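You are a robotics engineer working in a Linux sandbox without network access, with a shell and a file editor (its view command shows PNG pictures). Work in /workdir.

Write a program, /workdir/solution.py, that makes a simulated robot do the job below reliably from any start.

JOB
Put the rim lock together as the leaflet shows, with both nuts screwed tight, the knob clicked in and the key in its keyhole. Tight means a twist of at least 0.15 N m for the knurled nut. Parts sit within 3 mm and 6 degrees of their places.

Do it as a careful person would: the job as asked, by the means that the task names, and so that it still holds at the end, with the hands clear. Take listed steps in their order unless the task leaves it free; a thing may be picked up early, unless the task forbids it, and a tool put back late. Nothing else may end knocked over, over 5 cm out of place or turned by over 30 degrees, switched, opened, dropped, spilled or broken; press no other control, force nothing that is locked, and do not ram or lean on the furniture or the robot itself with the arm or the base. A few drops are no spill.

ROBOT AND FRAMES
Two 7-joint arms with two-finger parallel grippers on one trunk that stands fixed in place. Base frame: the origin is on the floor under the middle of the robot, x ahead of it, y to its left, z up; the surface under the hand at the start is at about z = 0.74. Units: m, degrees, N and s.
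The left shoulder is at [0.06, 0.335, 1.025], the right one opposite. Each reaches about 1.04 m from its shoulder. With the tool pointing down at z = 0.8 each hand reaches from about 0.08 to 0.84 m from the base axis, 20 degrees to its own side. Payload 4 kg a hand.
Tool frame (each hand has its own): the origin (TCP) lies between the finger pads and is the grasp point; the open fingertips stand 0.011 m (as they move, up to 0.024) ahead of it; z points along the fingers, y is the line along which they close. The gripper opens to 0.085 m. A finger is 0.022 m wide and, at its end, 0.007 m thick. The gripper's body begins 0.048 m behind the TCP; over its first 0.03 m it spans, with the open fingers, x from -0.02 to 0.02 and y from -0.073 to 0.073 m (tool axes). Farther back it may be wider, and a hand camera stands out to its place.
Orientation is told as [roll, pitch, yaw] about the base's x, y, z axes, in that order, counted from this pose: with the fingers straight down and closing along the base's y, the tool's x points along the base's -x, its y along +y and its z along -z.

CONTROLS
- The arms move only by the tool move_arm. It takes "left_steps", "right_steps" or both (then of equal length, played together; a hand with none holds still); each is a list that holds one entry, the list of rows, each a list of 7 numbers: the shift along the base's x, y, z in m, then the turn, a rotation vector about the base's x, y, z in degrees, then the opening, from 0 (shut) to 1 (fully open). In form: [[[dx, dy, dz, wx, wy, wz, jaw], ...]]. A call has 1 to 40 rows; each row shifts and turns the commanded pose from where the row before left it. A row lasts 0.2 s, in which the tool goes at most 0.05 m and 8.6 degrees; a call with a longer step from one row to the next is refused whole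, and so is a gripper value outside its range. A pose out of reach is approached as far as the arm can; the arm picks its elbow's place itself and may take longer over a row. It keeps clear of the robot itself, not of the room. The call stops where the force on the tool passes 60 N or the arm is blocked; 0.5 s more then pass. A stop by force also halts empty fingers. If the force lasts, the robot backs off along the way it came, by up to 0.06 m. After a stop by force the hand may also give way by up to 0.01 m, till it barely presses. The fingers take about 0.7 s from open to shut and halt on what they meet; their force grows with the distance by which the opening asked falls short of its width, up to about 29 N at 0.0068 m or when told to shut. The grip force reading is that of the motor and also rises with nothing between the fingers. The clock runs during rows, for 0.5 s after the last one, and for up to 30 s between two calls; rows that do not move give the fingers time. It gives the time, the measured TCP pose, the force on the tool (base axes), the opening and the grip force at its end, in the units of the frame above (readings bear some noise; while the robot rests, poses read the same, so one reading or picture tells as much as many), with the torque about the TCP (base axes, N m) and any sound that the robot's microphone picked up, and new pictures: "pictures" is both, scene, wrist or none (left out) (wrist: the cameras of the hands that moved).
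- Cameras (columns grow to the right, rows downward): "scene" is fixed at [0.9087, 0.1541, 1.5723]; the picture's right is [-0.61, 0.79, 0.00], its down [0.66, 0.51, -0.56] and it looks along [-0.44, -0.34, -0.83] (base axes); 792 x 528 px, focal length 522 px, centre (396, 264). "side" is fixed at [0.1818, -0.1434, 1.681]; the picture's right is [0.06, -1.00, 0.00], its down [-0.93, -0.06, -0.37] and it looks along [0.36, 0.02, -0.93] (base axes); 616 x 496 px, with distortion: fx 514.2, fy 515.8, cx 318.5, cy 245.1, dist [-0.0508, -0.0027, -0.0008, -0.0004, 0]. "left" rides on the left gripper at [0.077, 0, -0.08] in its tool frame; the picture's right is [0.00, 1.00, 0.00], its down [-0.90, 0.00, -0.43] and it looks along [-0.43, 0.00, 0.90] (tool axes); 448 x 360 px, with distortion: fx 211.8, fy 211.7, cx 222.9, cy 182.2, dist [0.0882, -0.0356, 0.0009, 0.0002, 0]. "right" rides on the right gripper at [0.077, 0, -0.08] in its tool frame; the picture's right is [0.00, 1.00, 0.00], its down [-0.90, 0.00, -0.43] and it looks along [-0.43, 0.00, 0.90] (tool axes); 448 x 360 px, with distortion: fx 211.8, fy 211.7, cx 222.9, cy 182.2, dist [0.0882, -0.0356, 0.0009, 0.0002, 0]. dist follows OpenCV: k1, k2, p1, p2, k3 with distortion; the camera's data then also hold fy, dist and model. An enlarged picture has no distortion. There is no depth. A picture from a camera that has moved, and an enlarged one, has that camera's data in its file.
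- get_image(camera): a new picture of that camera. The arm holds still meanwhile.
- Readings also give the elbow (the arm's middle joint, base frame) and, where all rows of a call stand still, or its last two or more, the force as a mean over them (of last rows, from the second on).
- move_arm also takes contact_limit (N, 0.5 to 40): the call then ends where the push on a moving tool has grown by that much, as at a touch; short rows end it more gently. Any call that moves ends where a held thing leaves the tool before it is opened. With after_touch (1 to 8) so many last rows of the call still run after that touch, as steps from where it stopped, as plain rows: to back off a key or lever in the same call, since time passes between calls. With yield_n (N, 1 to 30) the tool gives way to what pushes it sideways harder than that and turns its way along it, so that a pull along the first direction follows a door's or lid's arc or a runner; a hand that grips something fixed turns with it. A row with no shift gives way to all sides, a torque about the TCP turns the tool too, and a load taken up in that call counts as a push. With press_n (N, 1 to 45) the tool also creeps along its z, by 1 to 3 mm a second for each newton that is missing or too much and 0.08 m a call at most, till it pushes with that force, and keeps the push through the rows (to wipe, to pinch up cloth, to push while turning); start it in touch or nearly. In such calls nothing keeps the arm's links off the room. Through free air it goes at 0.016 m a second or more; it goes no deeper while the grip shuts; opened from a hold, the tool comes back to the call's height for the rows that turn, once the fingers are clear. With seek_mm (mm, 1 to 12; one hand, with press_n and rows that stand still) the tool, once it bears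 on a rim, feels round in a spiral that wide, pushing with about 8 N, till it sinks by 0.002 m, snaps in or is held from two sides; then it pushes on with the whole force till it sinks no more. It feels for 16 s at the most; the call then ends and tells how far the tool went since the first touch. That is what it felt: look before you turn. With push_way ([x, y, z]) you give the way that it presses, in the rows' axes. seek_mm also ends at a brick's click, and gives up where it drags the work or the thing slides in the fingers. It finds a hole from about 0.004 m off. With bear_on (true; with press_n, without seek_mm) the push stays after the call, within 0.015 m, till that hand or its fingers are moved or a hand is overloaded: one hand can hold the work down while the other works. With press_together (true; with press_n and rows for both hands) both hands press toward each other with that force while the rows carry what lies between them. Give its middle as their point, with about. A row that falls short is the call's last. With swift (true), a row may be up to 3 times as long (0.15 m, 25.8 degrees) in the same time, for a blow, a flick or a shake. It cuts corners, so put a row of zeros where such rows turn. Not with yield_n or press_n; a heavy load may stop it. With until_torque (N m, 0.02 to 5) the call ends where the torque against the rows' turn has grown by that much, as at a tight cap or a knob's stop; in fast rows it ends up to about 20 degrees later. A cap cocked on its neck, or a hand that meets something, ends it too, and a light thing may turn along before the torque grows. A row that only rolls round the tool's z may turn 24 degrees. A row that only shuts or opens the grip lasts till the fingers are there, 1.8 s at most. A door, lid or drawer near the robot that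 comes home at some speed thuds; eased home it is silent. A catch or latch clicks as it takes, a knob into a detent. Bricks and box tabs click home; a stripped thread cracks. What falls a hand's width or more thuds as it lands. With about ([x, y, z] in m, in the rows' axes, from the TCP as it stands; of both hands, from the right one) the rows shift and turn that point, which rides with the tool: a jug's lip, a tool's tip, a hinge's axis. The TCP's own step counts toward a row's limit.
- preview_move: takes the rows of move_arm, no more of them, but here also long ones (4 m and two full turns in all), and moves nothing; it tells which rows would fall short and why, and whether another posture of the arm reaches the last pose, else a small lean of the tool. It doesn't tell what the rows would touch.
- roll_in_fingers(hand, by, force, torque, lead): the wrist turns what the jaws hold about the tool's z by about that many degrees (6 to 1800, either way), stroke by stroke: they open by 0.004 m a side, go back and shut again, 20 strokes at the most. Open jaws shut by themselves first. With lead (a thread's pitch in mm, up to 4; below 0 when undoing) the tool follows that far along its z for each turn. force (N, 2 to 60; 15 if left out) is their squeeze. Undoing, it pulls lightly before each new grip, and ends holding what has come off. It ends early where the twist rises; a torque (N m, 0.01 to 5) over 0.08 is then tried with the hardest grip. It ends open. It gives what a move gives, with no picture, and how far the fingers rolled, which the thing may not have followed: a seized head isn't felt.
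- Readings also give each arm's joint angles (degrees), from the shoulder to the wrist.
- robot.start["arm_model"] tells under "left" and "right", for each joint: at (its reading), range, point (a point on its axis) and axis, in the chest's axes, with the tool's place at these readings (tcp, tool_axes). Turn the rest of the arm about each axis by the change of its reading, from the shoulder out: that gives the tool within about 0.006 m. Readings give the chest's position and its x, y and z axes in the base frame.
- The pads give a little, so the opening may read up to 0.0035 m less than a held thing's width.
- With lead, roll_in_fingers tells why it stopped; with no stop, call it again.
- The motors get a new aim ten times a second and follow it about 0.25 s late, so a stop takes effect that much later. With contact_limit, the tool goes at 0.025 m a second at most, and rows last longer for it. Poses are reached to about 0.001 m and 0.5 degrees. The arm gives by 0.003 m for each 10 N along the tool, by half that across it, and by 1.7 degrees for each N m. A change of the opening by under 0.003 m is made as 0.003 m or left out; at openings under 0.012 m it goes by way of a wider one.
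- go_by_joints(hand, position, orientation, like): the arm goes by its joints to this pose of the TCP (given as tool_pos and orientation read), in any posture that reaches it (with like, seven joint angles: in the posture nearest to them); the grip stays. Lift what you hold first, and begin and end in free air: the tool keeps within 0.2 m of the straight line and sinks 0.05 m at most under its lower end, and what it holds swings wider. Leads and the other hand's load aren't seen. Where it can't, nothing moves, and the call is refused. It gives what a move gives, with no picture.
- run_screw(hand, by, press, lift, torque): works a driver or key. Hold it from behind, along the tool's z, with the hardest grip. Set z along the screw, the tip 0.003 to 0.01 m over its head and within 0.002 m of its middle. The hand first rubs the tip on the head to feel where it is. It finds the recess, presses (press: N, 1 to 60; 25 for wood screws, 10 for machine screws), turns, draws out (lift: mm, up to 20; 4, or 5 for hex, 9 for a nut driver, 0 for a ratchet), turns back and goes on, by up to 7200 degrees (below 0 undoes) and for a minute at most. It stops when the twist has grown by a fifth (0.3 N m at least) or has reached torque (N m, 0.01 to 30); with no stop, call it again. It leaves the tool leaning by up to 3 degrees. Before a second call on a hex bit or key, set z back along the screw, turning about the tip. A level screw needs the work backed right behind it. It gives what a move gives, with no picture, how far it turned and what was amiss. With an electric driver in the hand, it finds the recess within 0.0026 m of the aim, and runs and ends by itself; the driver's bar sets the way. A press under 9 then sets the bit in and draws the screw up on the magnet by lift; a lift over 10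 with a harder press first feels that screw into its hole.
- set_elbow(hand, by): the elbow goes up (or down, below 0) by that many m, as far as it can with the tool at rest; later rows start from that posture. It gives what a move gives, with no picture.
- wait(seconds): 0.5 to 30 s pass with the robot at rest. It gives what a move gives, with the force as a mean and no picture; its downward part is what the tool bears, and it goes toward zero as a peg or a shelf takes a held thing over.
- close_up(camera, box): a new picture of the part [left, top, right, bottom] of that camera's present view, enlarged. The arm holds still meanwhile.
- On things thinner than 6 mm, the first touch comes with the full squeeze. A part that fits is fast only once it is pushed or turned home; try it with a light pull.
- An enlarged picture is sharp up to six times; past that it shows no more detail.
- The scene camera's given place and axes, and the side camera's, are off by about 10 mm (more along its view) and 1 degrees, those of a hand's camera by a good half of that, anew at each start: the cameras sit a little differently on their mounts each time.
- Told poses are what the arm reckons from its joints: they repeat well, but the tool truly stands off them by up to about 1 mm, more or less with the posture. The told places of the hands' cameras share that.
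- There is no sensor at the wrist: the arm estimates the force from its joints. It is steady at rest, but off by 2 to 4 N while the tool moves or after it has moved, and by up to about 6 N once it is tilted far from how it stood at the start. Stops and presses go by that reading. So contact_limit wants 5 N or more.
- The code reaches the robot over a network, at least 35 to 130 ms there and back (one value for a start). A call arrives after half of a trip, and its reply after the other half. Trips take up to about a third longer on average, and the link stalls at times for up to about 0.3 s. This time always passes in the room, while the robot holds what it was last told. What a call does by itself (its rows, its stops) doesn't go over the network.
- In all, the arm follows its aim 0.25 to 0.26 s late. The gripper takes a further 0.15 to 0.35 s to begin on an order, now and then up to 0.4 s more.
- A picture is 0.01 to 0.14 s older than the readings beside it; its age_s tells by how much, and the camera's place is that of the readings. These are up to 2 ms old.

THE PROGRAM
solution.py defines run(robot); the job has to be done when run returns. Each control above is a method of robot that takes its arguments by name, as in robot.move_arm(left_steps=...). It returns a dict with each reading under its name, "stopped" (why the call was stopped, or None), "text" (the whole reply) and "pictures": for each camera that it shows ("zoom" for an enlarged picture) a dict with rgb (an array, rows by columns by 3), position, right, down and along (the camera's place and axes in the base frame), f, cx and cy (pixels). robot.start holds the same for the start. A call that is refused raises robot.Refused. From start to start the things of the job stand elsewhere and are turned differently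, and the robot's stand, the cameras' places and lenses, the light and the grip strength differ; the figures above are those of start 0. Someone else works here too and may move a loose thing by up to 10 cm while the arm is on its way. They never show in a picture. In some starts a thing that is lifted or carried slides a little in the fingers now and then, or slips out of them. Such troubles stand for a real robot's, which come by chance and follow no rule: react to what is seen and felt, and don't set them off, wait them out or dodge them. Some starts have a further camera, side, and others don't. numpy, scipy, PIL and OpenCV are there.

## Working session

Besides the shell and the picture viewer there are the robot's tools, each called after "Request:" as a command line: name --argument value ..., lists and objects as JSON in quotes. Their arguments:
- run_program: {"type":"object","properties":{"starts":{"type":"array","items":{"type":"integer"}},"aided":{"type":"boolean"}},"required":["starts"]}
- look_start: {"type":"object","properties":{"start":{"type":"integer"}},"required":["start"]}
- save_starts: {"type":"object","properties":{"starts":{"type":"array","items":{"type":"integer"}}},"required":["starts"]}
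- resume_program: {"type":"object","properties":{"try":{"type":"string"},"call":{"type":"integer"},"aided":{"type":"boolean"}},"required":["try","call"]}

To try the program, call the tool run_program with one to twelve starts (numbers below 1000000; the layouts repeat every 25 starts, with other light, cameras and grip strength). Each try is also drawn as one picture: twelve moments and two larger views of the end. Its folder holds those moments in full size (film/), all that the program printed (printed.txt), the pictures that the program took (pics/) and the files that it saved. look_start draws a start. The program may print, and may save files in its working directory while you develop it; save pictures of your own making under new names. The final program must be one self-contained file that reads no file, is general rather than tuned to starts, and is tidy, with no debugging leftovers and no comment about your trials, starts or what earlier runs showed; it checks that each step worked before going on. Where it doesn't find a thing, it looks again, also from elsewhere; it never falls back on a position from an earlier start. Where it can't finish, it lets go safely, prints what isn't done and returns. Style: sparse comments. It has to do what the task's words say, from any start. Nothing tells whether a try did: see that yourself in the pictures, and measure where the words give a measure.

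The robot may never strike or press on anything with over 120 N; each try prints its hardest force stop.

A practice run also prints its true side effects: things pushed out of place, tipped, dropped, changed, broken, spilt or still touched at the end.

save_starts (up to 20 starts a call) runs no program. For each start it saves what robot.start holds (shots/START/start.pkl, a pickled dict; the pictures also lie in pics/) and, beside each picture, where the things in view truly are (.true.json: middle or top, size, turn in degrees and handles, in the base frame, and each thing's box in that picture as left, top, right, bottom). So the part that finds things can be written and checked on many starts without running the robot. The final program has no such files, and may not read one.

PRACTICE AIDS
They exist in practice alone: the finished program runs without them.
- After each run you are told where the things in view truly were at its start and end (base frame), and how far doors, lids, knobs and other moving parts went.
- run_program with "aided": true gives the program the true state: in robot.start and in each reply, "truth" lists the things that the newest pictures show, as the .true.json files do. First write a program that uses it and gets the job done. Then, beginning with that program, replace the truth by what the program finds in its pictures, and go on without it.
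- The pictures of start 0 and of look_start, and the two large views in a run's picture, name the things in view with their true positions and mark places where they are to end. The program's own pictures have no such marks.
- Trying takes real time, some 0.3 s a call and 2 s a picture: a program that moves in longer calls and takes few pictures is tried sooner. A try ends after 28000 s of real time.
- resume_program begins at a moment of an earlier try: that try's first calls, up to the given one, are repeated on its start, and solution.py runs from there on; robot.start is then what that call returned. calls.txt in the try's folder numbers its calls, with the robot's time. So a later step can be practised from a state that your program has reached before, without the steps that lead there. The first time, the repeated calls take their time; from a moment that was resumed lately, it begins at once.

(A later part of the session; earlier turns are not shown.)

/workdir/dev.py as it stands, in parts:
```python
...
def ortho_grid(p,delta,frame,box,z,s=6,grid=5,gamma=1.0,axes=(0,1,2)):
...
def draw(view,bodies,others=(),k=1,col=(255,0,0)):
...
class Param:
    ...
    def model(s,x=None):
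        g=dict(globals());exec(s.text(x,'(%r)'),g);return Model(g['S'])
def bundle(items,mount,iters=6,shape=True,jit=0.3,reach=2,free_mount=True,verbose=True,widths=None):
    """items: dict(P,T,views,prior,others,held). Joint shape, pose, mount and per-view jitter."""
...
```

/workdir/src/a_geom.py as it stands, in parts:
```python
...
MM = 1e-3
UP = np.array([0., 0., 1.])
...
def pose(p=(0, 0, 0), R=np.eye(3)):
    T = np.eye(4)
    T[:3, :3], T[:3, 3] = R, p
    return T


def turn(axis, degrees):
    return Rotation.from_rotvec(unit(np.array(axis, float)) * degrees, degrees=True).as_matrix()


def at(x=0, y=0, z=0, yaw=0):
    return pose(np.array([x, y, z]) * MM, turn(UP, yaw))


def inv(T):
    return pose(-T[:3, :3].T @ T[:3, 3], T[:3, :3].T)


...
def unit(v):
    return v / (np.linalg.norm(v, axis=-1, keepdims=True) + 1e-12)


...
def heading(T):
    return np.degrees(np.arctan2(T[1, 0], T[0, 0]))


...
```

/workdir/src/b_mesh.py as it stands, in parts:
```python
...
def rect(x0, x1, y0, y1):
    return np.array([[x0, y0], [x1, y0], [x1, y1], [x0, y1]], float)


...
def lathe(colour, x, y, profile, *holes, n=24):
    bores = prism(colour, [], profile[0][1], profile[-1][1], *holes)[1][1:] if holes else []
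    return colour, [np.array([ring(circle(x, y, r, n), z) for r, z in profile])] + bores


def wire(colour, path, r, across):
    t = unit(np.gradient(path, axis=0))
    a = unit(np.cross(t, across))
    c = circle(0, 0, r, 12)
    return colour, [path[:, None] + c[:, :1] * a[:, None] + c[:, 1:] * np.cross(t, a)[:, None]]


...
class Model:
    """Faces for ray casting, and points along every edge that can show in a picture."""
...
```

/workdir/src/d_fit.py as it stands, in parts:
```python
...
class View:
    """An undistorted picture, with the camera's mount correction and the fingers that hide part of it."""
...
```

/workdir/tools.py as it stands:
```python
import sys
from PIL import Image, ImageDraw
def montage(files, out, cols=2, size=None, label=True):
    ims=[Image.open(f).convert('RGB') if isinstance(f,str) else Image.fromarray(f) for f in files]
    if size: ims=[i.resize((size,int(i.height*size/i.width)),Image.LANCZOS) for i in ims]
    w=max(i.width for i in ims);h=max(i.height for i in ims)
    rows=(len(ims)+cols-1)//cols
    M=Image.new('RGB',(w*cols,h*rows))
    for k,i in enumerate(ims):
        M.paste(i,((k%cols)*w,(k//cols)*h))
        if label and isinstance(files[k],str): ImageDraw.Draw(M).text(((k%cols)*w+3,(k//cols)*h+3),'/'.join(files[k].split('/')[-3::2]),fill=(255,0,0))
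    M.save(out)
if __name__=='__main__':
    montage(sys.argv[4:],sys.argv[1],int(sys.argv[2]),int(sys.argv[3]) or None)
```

```bash
cd /workdir; rm data/items.pkl; cat tmp/t.py | head -80; ./py - <<'E'
from dev import *
D=pickle.load(open('data/d005.pkl','rb'))
print([(i,d[0],round(d[1]['f'])) for i,d in enumerate(D)])
E6=pickle.load(open('data/d006.pkl','rb'))
print([(i,d[0]) for i,d in enumerate(E6)])
montage([d[1]['rgb'] for d in D if d[0] in('key','knob')],'tmp/m.png',4)
st=pickle.load(open('shots/0/start.pkl','rb'))
print(st['arm_model'])
E
```

```text
from dev import *
D=pickle.load(open('data/d006.pkl','rb'))
print([(i,d[0]) for i,d in enumerate(D)])
def side(d,box,s,grid=5):
    T=pose(d[2],d[3]);v=T[:3,:3].T@d[1]['along']
    ax=(1,2,0) if abs(v[0])>0.7 else (0,2,1)
    return ortho_grid(d[1],np.eye(4),T,box,0,s=s,grid=grid,axes=ax,gamma=0.6)
G=[d for d in D if d[0]=='grip']
montage([side(G[i],(-80,80,-70,40),4) for i in(0,2,3,5,6)]+[side(d,(-160,160,-190,30),2,10) for d in D if d[0]=='hand'],'tmp/m.png',3)
montage([side(d,(-35,35,-10,90),6) for n in('follower','nut','key') for d in D if d[0]==n],'tmp/m2.png',3)
montage([d[1]['rgb'] for d in D if d[0][:2] in('ow','pr','at')],'tmp/m3.png',6,330)
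[(0, 'latch', 720), (1, 'latch', 719), (2, 'latch', 719), (3, 'latch', 720), (4, 'latch', 721), (5, 'spring', 1267), (6, 'spring', 1267), (7, 'spring', 1267), (8, 'spring', 1267), (9, 'spring', 1267), (10, 'follower', 1267), (11, 'follower', 1267), (12, 'follower', 1267), (13, 'follower', 1267), (14, 'follower', 1267), (15, 'dead', 824), (16, 'dead', 823), (17, 'dead', 824), (18, 'dead', 824), (19, 'dead', 826), (20, 'brass', 1267), (21, 'brass', 1267), (22, 'brass', 1267), (23, 'brass', 1267), (24, 'brass', 1267), (25, 'blued', 1267), (26, 'blued', 1267), (27, 'blued', 1267), (28, 'blued', 1267), (29, 'blued', 1267), (30, 'cover', 498), (31, 'cover', 498), (32, 'cover', 499), (33, 'cover', 498), (34, 'cover', 498), (35, 'key', 989), (36, 'key', 986), (37, 'key', 991), (38, 'key', 988), (39, 'nut', 1267), (40, 'nut', 1267), (41, 'nut', 1267), (42, 'nut', 1267), (43, 'nut', 1267), (44, 'knob', 939), (45, 'knob', 942), (46, 'knob', 939), (47, 'knob', 942), (48, 'lboard', 531), (49, 'lboard', 533), (50, 'lboard', 530), (51, 'lboard', 531), (52, 'lboard', 531), (53, 'kboard', 603), (54, 'kboard', 600), (55, 'kboard', 602), (56, 'kboard', 602), (57, 'case', 470), (58, 'casez', 1272), (59, 'casez', 1272), (60, 'casez', 1272), (61, 'casez', 1270), (62, 'casez', 1270), (63, 'casez', 1272), (64, 'case', 470), (65, 'casez', 1131), (66, 'casez', 1267), (67, 'casez', 1275), (68, 'casez', 1132), (69, 'casez', 1267), (70, 'casez', 1275), (71, 'case', 469), (72, 'casez', 1275), (73, 'casez', 1267), (74, 'casez', 1133), (75, 'casez', 1275), (76, 'casez', 1267), (77, 'casez', 1133), (78, 'case', 470), (79, 'casez', 1269), (80, 'casez', 1246), (81, 'casez', 1131), (82, 'casez', 1276), (83, 'casez', 1269), (84, 'casez', 1269), (85, 'self0.0853', 212), (86, 'grip0.0853', 1111), (87, 'self0.0512',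 212), (88, 'grip0.0512', 1111), (89, 'self0.0252', 212), (90, 'grip0.0252', 1111), (91, 'self0.0000', 212), (92, 'grip0.0000', 1111), (93, 'hand', 402), (94, 'grip0.0853', 1110), (95, 'grip0.0512', 1110), (96, 'grip0.0252', 1110), (97, 'grip0.0000', 1110), (98, 'hand', 401), (99, 'grip0.0853', 1108), (100, 'grip0.0512', 1108), (101, 'grip0.0252', 1108), (102, 'grip0.0000', 1108), (103, 'hand', 401)]
[(0, 'grip'), (1, 'owngrip'), (2, 'grip'), (3, 'owngrip'), (4, 'grip'), (5, 'owngrip'), (6, 'grip'), (7, 'owngrip'), (8, 'grip'), (9, 'owngrip'), (10, 'grip'), (11, 'owngrip'), (12, 'hand'), (13, 'grip'), (14, 'grip'), (15, 'grip'), (16, 'grip'), (17, 'grip'), (18, 'grip'), (19, 'hand'), (20, 'prefollower'), (21, 'atfollower'), (22, 'follower'), (23, 'ownfollower'), (24, 'follower'), (25, 'prenut'), (26, 'atnut'), (27, 'nut'), (28, 'ownnut'), (29, 'nut'), (30, 'prespring'), (31, 'atspring'), (32, 'spring'), (33, 'ownspring'), (34, 'spring'), (35, 'prekey'), (36, 'atkey'), (37, 'key'), (38, 'ownkey'), (39, 'key')]
{'left': {'at': [1.82, 33.02, -38.57, 71.02, 20.05, 82.53, 141.69], 'range': [[-175.0, 175.0], [-126.0, 126.0], [-175.0, 175.0], [2.0, 145.0], [-175.0, 175.0], [-117.0, 117.0], [-175.0, 175.0]], 'point': [[0.06, 0.33, -0.1284], [0.0602, 0.3354, 0.0], [0.175, 0.3381, 0.1764], [0.286, 0.3296, 0.355], [0.4447, 0.1966, 0.33], [0.527, 0.1313, 0.3162], [0.5269, 0.1313, 0.1488]], 'axis': [[0.0, 0.0, -1.0], [0.0318, 0.9995, 0.0], [0.5446, -0.0173, 0.8385], [0.5474, 0.7648, -0.3397], [0.778, -0.6146, -0.1302], [0.6199, 0.7846, 0.0003], [0.0001, 0.0003, -1.0]], 'slides': [False, False, False, False, False, False, False], 'tcp': [0.5269, 0.1313, 0.0067], 'tool_axes': [[-1.0, 0.0, -0.0001], [0.0, 1.0, 0.0003], [0.0001, 0.0003, -1.0]]}, 'right': {'at': [115.44, -37.06, 76.88, 94.93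, 36.11, 93.8, 141.06], 'range': [[-175.0, 175.0], [-126.0, 126.0], [-175.0, 175.0], [2.0, 145.0], [-175.0, 175.0], [-117.0, 117.0], [-175.0, 175.0]], 'point': [[0.06, -0.33, -0.1284], [0.0649, -0.3277, 0.0], [0.1251, -0.4395, 0.1679], [0.1761, -0.5501, 0.3395], [0.3345, -0.4157, 0.3574], [0.4166, -0.3492, 0.3645], [0.4168, -0.349, 0.1971]], 'axis': [[0.0, 0.0, 1.0], [-0.903, -0.4295, 0.0], [-0.2589, 0.5443, -0.798], [-0.5388, 0.6043, 0.587], [-0.7764, -0.6266, -0.0677], [-0.6279, 0.7783, -0.0012], [-0.0018, 0.0001, 1.0]], 'slides': [False, False, False, False, False, False, False], 'tcp': [0.4171, -0.3491, 0.055], 'tool_axes': [[-1.0, 0.0008, -0.0018], [0.0008, 1.0, -0.0001], [0.0018, -0.0001, -1.0]]}}
```

View /workdir/tmp/m.png

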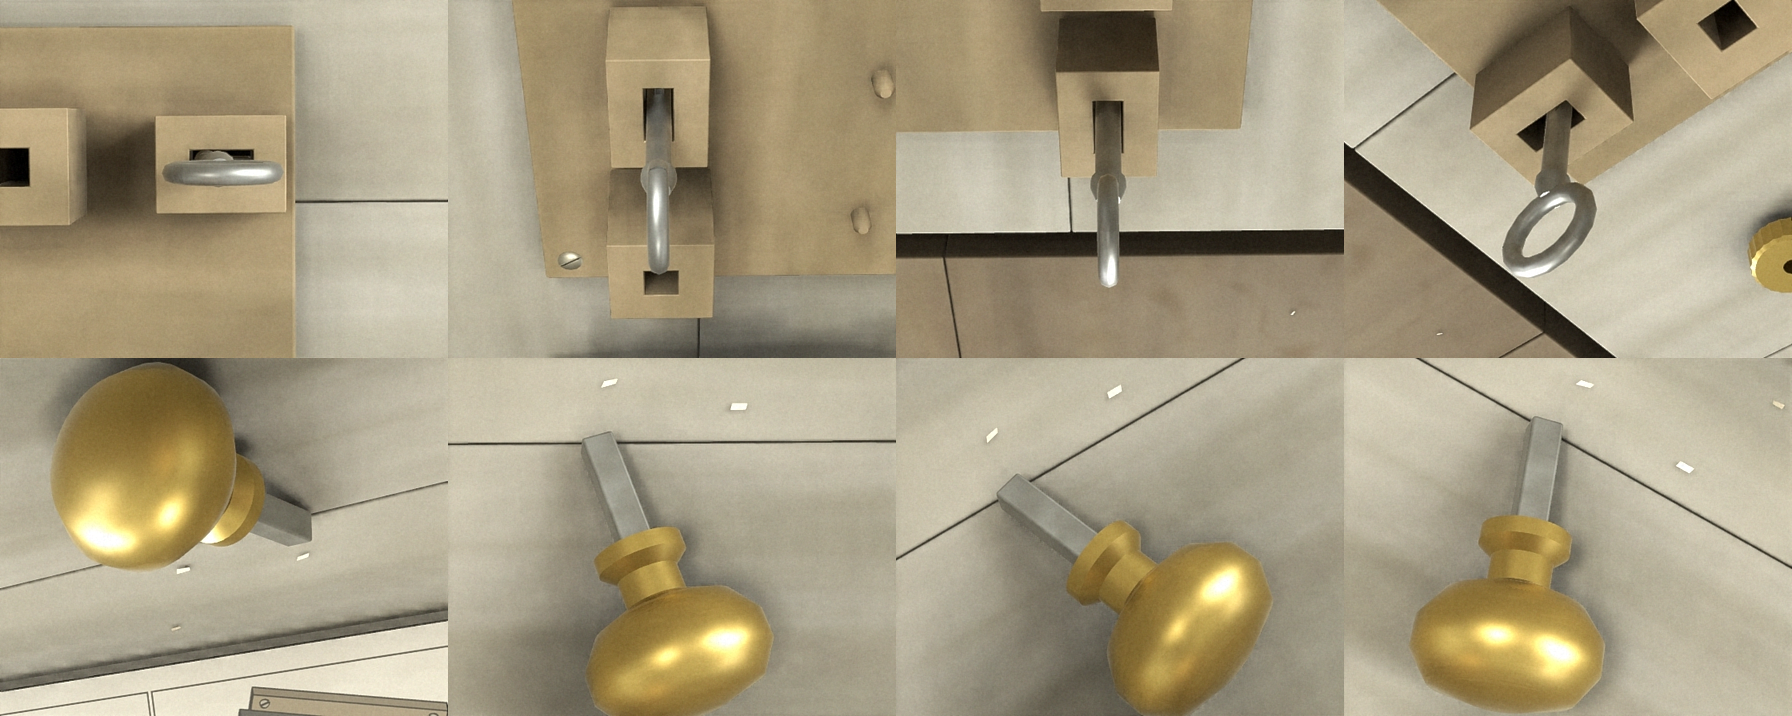

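```bash
cd /workdir; cat > tmp/t.py <<'E'
from dev import *
D=pickle.load(open('data/d005.pkl','rb'))
E6=pickle.load(open('data/d006.pkl','rb'))
M=np.load('data/mount0.npy')
# knob frame: z along the axis, tip->ball
R=turn(UP,-20)@turn([0,1,0],-72)
T=pose([0.745,0.007,0.755],R)@at(0,0,-36)
print(R)
def side(d,box,s,grid=5):
    T=pose(d[2],d[3]);v=T[:3,:3].T@d[1]['along']
    ax=(1,2,0) if abs(v[0])>0.7 else (0,2,1)
    return ortho_grid(d[1],np.eye(4),T,box,0,s=s,grid=grid,axes=ax,gamma=0.6)
montage([ortho_grid(D[i][1],M,T,(-30,30,-8,80),0,s=8,axes=(1,2,0)) for i in (45,47)]+[side(d,(-25,25,-10,80),8) for n in('key',) for d in E6 if d[0]==n],'tmp/m.png',4)
montage([d[1]['rgb'] for d in D if d[0] in('spring','nut')]+[d[1]['rgb'] for d in E6 if d[0] in('spring','nut','ownkey','ownspring')],'tmp/m2.png',5,360)
E
./py tmp/t.py
```

```text
[[ 0.29   0.342 -0.894]
 [-0.106  0.94   0.325]
 [ 0.951  0.     0.309]]
```

View /workdir/tmp/m.png

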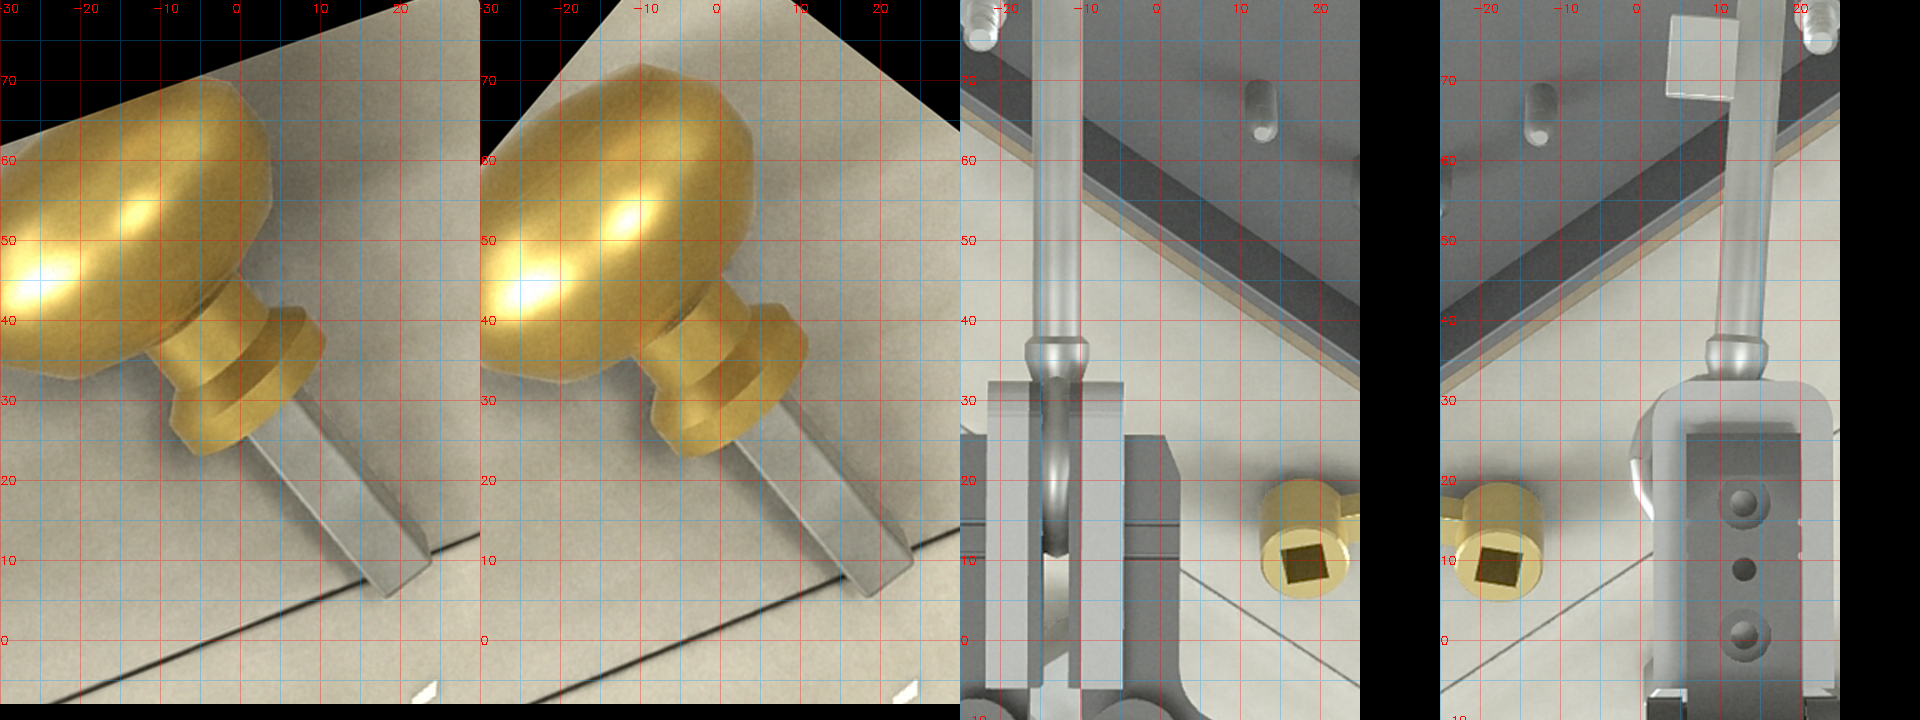

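View /workdir/tmp/m2.png

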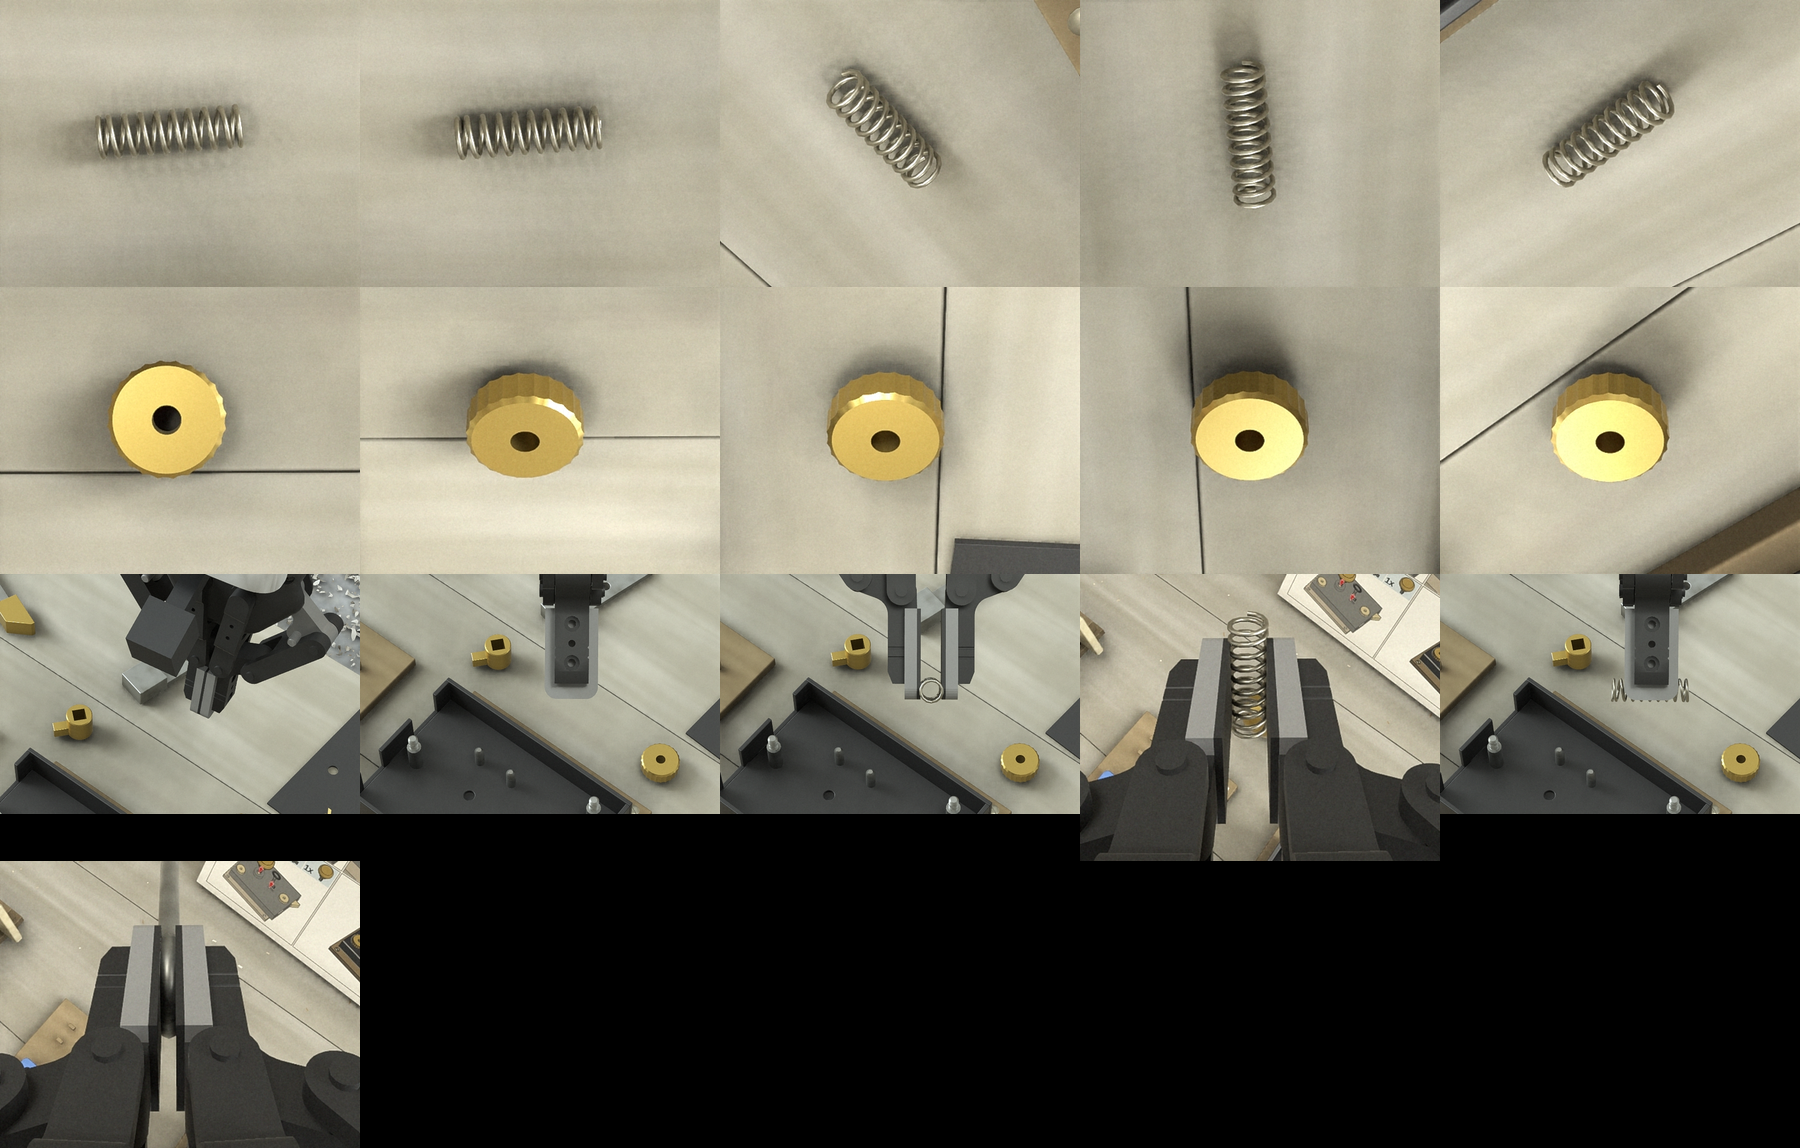

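```bash
cd /workdir; cat > tmp/t.py <<'E'
from dev import *
D=pickle.load(open('data/d005.pkl','rb'))
M=np.load('data/mount0.npy')
R=turn(UP,-58)@turn([0,1,0],-72)
T=pose([0.745,0.007,0.755],R)@at(0,0,-36)
P=Param('''S=[box(STEEL,-(~4),~4,-(~4),~4,0,~31),
lathe(BRASS,0,0,[(~11,~31),(~11,~35),(~7,~38),(~7,~45),(~14,~47),(~20,~51),(~22,~57),(~20,~64),(~14,~69),(~7,~71.5),(1,~72)])]''')
V=[View(D[i][1],M) for i in (44,45,46,47)]
m=P.model()
best=max((fit(m,T@at(yaw=r),V,[2,2,1,4,4,4]) for r in range(0,90,10)),key=lambda x:x[1])
print(best)
it=dict(P=P,T=best[0],views=V,prior=[1,1,1,3,3,3],name='knob')
bundle([it],M,iters=8,free_mount=False,reach=3)
T=it['T'];print(T)
montage([draw(v,[(it['m'],T)],k=2) for v in V],'tmp/m.png',2)
R=T[:3,:3];z=R[:,2];y=unit(np.cross(UP,z));F=pose(T[:3,3],np.c_[np.cross(y,z),y,z]);print('roll',heading(inv(F)@T))
montage([ortho_grid(D[i][1],M,F,(-30,30,-8,80),0,s=10,axes=(1,2,0)) for i in (45,46,47)],'tmp/m2.png',3)
E
./py tmp/t.py
```

```text
(array([[ 0.744,  0.286, -0.603,  0.768],
       [ 0.442,  0.467,  0.766, -0.02 ],
       [ 0.501, -0.837,  0.221,  0.748],
       [ 0.   ,  0.   ,  0.   ,  1.   ]]), np.float64(0.12315107155059829))
mount [ 1.248  2.559 -3.571  0.08   0.378  0.154] jit [0.154 0.109 0.024]
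# knob score 0.13 [768.415 -19.931 747.024] yaw 30.75 lean 76.53 weak [ 0  2  3  4  5  6  7  8 10 12 13 14 15 16 18 19 20 21 22 23 24 25]
S=[box(STEEL,-(~4.0),~4.0,-(~4.6),~2.3,0,~31.0),
lathe(BRASS,0,0,[(~9.1,~30.3),(~9.7,~33.6),(~7.6,~37.9),(~6.8,~45.0),(~13.7,~47.8),(~19.4,~50.2),(~22.2,~58.3),(~19.7,~63.8),(~14.3,~69.5),(~7.0,~71.6),(1,~72.8)])]
[[ 0.748  0.272 -0.606  0.768]
 [ 0.445  0.473  0.76  -0.02 ]
 [ 0.493 -0.838  0.233  0.747]
 [ 0.     0.     0.     1.   ]]
roll -120.48693351407961
```

View /workdir/tmp/m2.png

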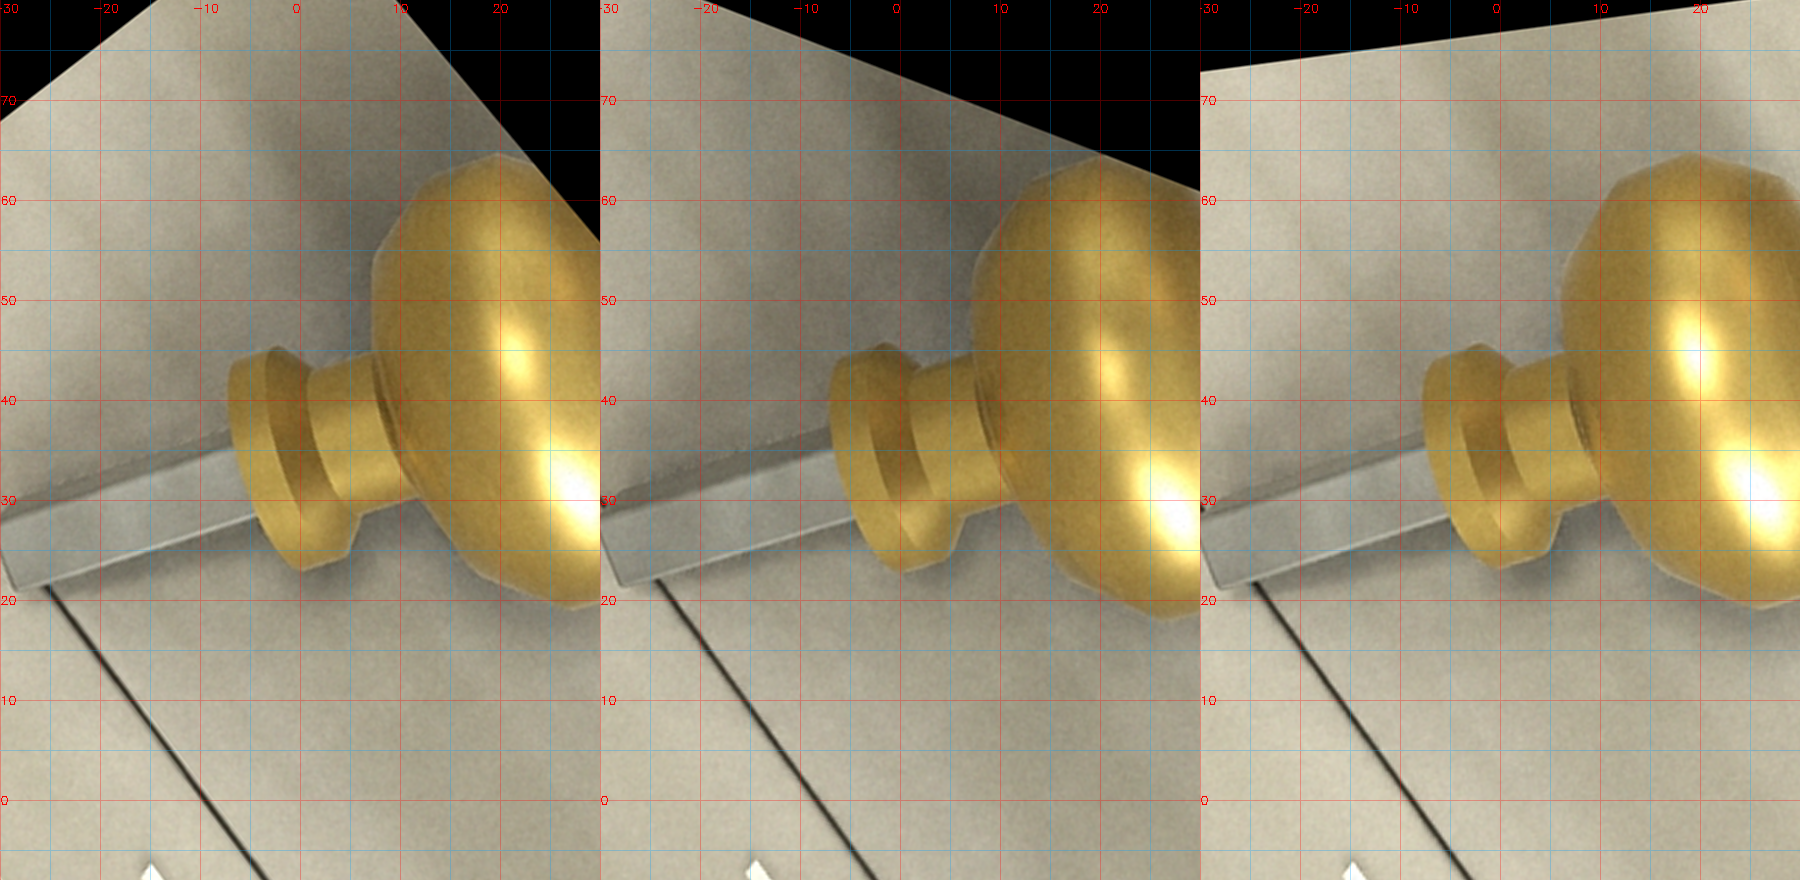

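```bash
cd /workdir; sed -i 's/turn(UP,-58)/turn(UP,18)/' tmp/t.py; ./py tmp/t.py; ./py -c "
from tools import *
montage(['tmp/m2.png','tmp/m.png'],'tmp/m3.png',1,1500,False)"
```

```text
(array([[-0.267, -0.374, -0.888,  0.778],
       [ 0.921,  0.172, -0.349,  0.018],
       [ 0.284, -0.911,  0.298,  0.743],
       [ 0.   ,  0.   ,  0.   ,  1.   ]]), np.float64(0.440081717943953))
mount [ 1.248  2.559 -3.571  0.08   0.378  0.154] jit [0.081 0.168 0.169]
# knob score 0.75 [776.574  17.901 743.193] yaw 106.13 lean 72.64 weak [ 4 16 18 20 23 25]
S=[box(STEEL,-(~3.7),~3.8,-(~3.7),~4.0,0,~31.0),
lathe(BRASS,0,0,[(~10.9,~29.8),(~11.1,~33.9),(~7.5,~36.9),(~7.4,~43.9),(~15.8,~47.4),(~20.8,~53.0),(~22.0,~56.4),(~22.0,~61.9),(~17.5,~68.3),(~7.7,~71.4),(1,~72.0)])]
[[-0.267 -0.373 -0.889  0.777]
 [ 0.922  0.17  -0.348  0.018]
 [ 0.28  -0.912  0.298  0.743]
 [ 0.     0.     0.     1.   ]]
roll -107.0878723222301
```

View /workdir/tmp/m2.png

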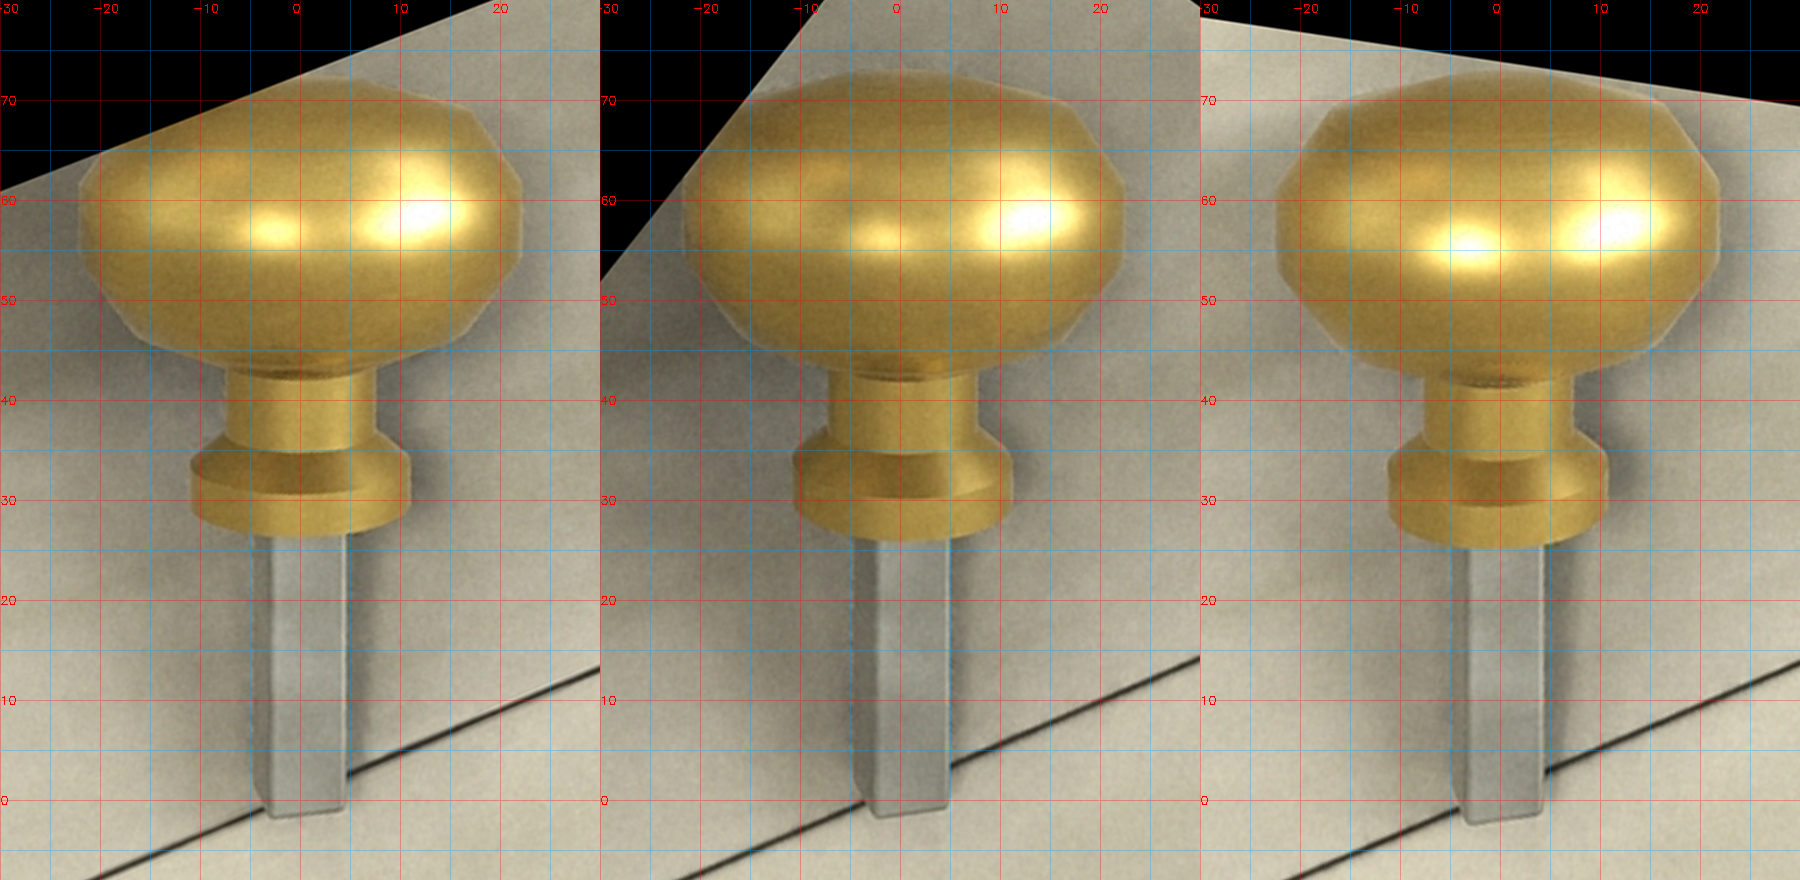

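```bash
cd /workdir; cat > tmp/t.py <<'E'
from dev import *
D=pickle.load(open('data/d005.pkl','rb'))
E6=pickle.load(open('data/d006.pkl','rb'))
M=np.load('data/mount0.npy')
P=Param('''a=np.linspace(-np.pi/2,1.5*np.pi,25)
S=[lathe(STEEL,0,0,[(~3,0),(3,~44.3),(~4,~44.8),(~4,~47),(~3,~50)],n=16),
box(STEEL,2.5,~11,-1.5,1.5,~3.5,~13.5),
wire(STEEL,np.c_[(~10.5)*np.cos(a),0*a,~59+(~10.5)*np.sin(a)],~2.2,[0,1,0])]''')
m=P.model()
V=[View(D[i][1],M) for i in (35,36,37,38)]
C=at(607,-140.7,740,-90)
T=C@pose(np.array([190.3,26,7.7])*MM,turn([0,1,0],4))
KB=Model([box(WOOD,13.8,45.5,14.2,37.9,7.7,31.7,rect(22,37.6,22.4,30.1))]);others=[(KB,C@at(165.3))]
T,s=fit(m,T,V,[2,2,1,3,3,3],others);print(s)
it=dict(P=P,T=T,views=V,prior=[1,1,.01,3,3,3],name='key',others=others)
bundle([it],M,iters=6,free_mount=False,reach=2)
T=it['T'];print(inv(C)@T)
ims=[draw(v,[(it['m'],T)],others) for v in V]
def side(d,box,s,grid=5):
    T=pose(d[2],d[3]);v=T[:3,:3].T@d[1]['along']
    ax=(1,2,0) if abs(v[0])>0.7 else (0,2,1)
    return ortho_grid(d[1],np.eye(4),T,box,0,s=s,grid=grid,axes=ax,gamma=0.9)
montage(ims,'tmp/m.png',4)
F=at(717,-184,745,94)
montage([side(d,(-25,25,25,95),10) for n in('key',) for d in E6 if d[0]==n]+[ortho_grid(D[5][1],M,F,(-20,20,-10,10),0,s=20)],'tmp/m2.png',3)
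E
./py tmp/t.py;./py -c "
from tools import *
montage(['tmp/m2.png','tmp/m.png'],'tmp/m3.png',1,1800,False)"
```

```text
0.5847093458337991
mount [ 1.248  2.559 -3.571  0.08   0.378  0.154] jit [0.085 0.086 0.093]
# key score 0.69 [ 633.179 -331.834  748.018] yaw -89.67 lean 4.14 weak [ 1  3  5  7  8  9 10]
a=np.linspace(-np.pi/2,1.5*np.pi,25)
S=[lathe(STEEL,0,0,[(~3.3,0),(3,~44.1),(~4.0,~44.8),(~4.0,~46.7),(~2.8,~50.8)],n=16),
box(STEEL,2.5,~10.0,-1.5,1.5,~3.7,~13.2),
wire(STEEL,np.c_[(~10.5)*np.cos(a),0*a,~59.9+(~9.3)*np.sin(a)],~2.1,[0,1,0])]
[[ 0.997 -0.006  0.072  0.191]
 [ 0.006  1.     0.001  0.026]
 [-0.072 -0.001  0.997  0.008]
 [ 0.     0.     0.     1.   ]]
```

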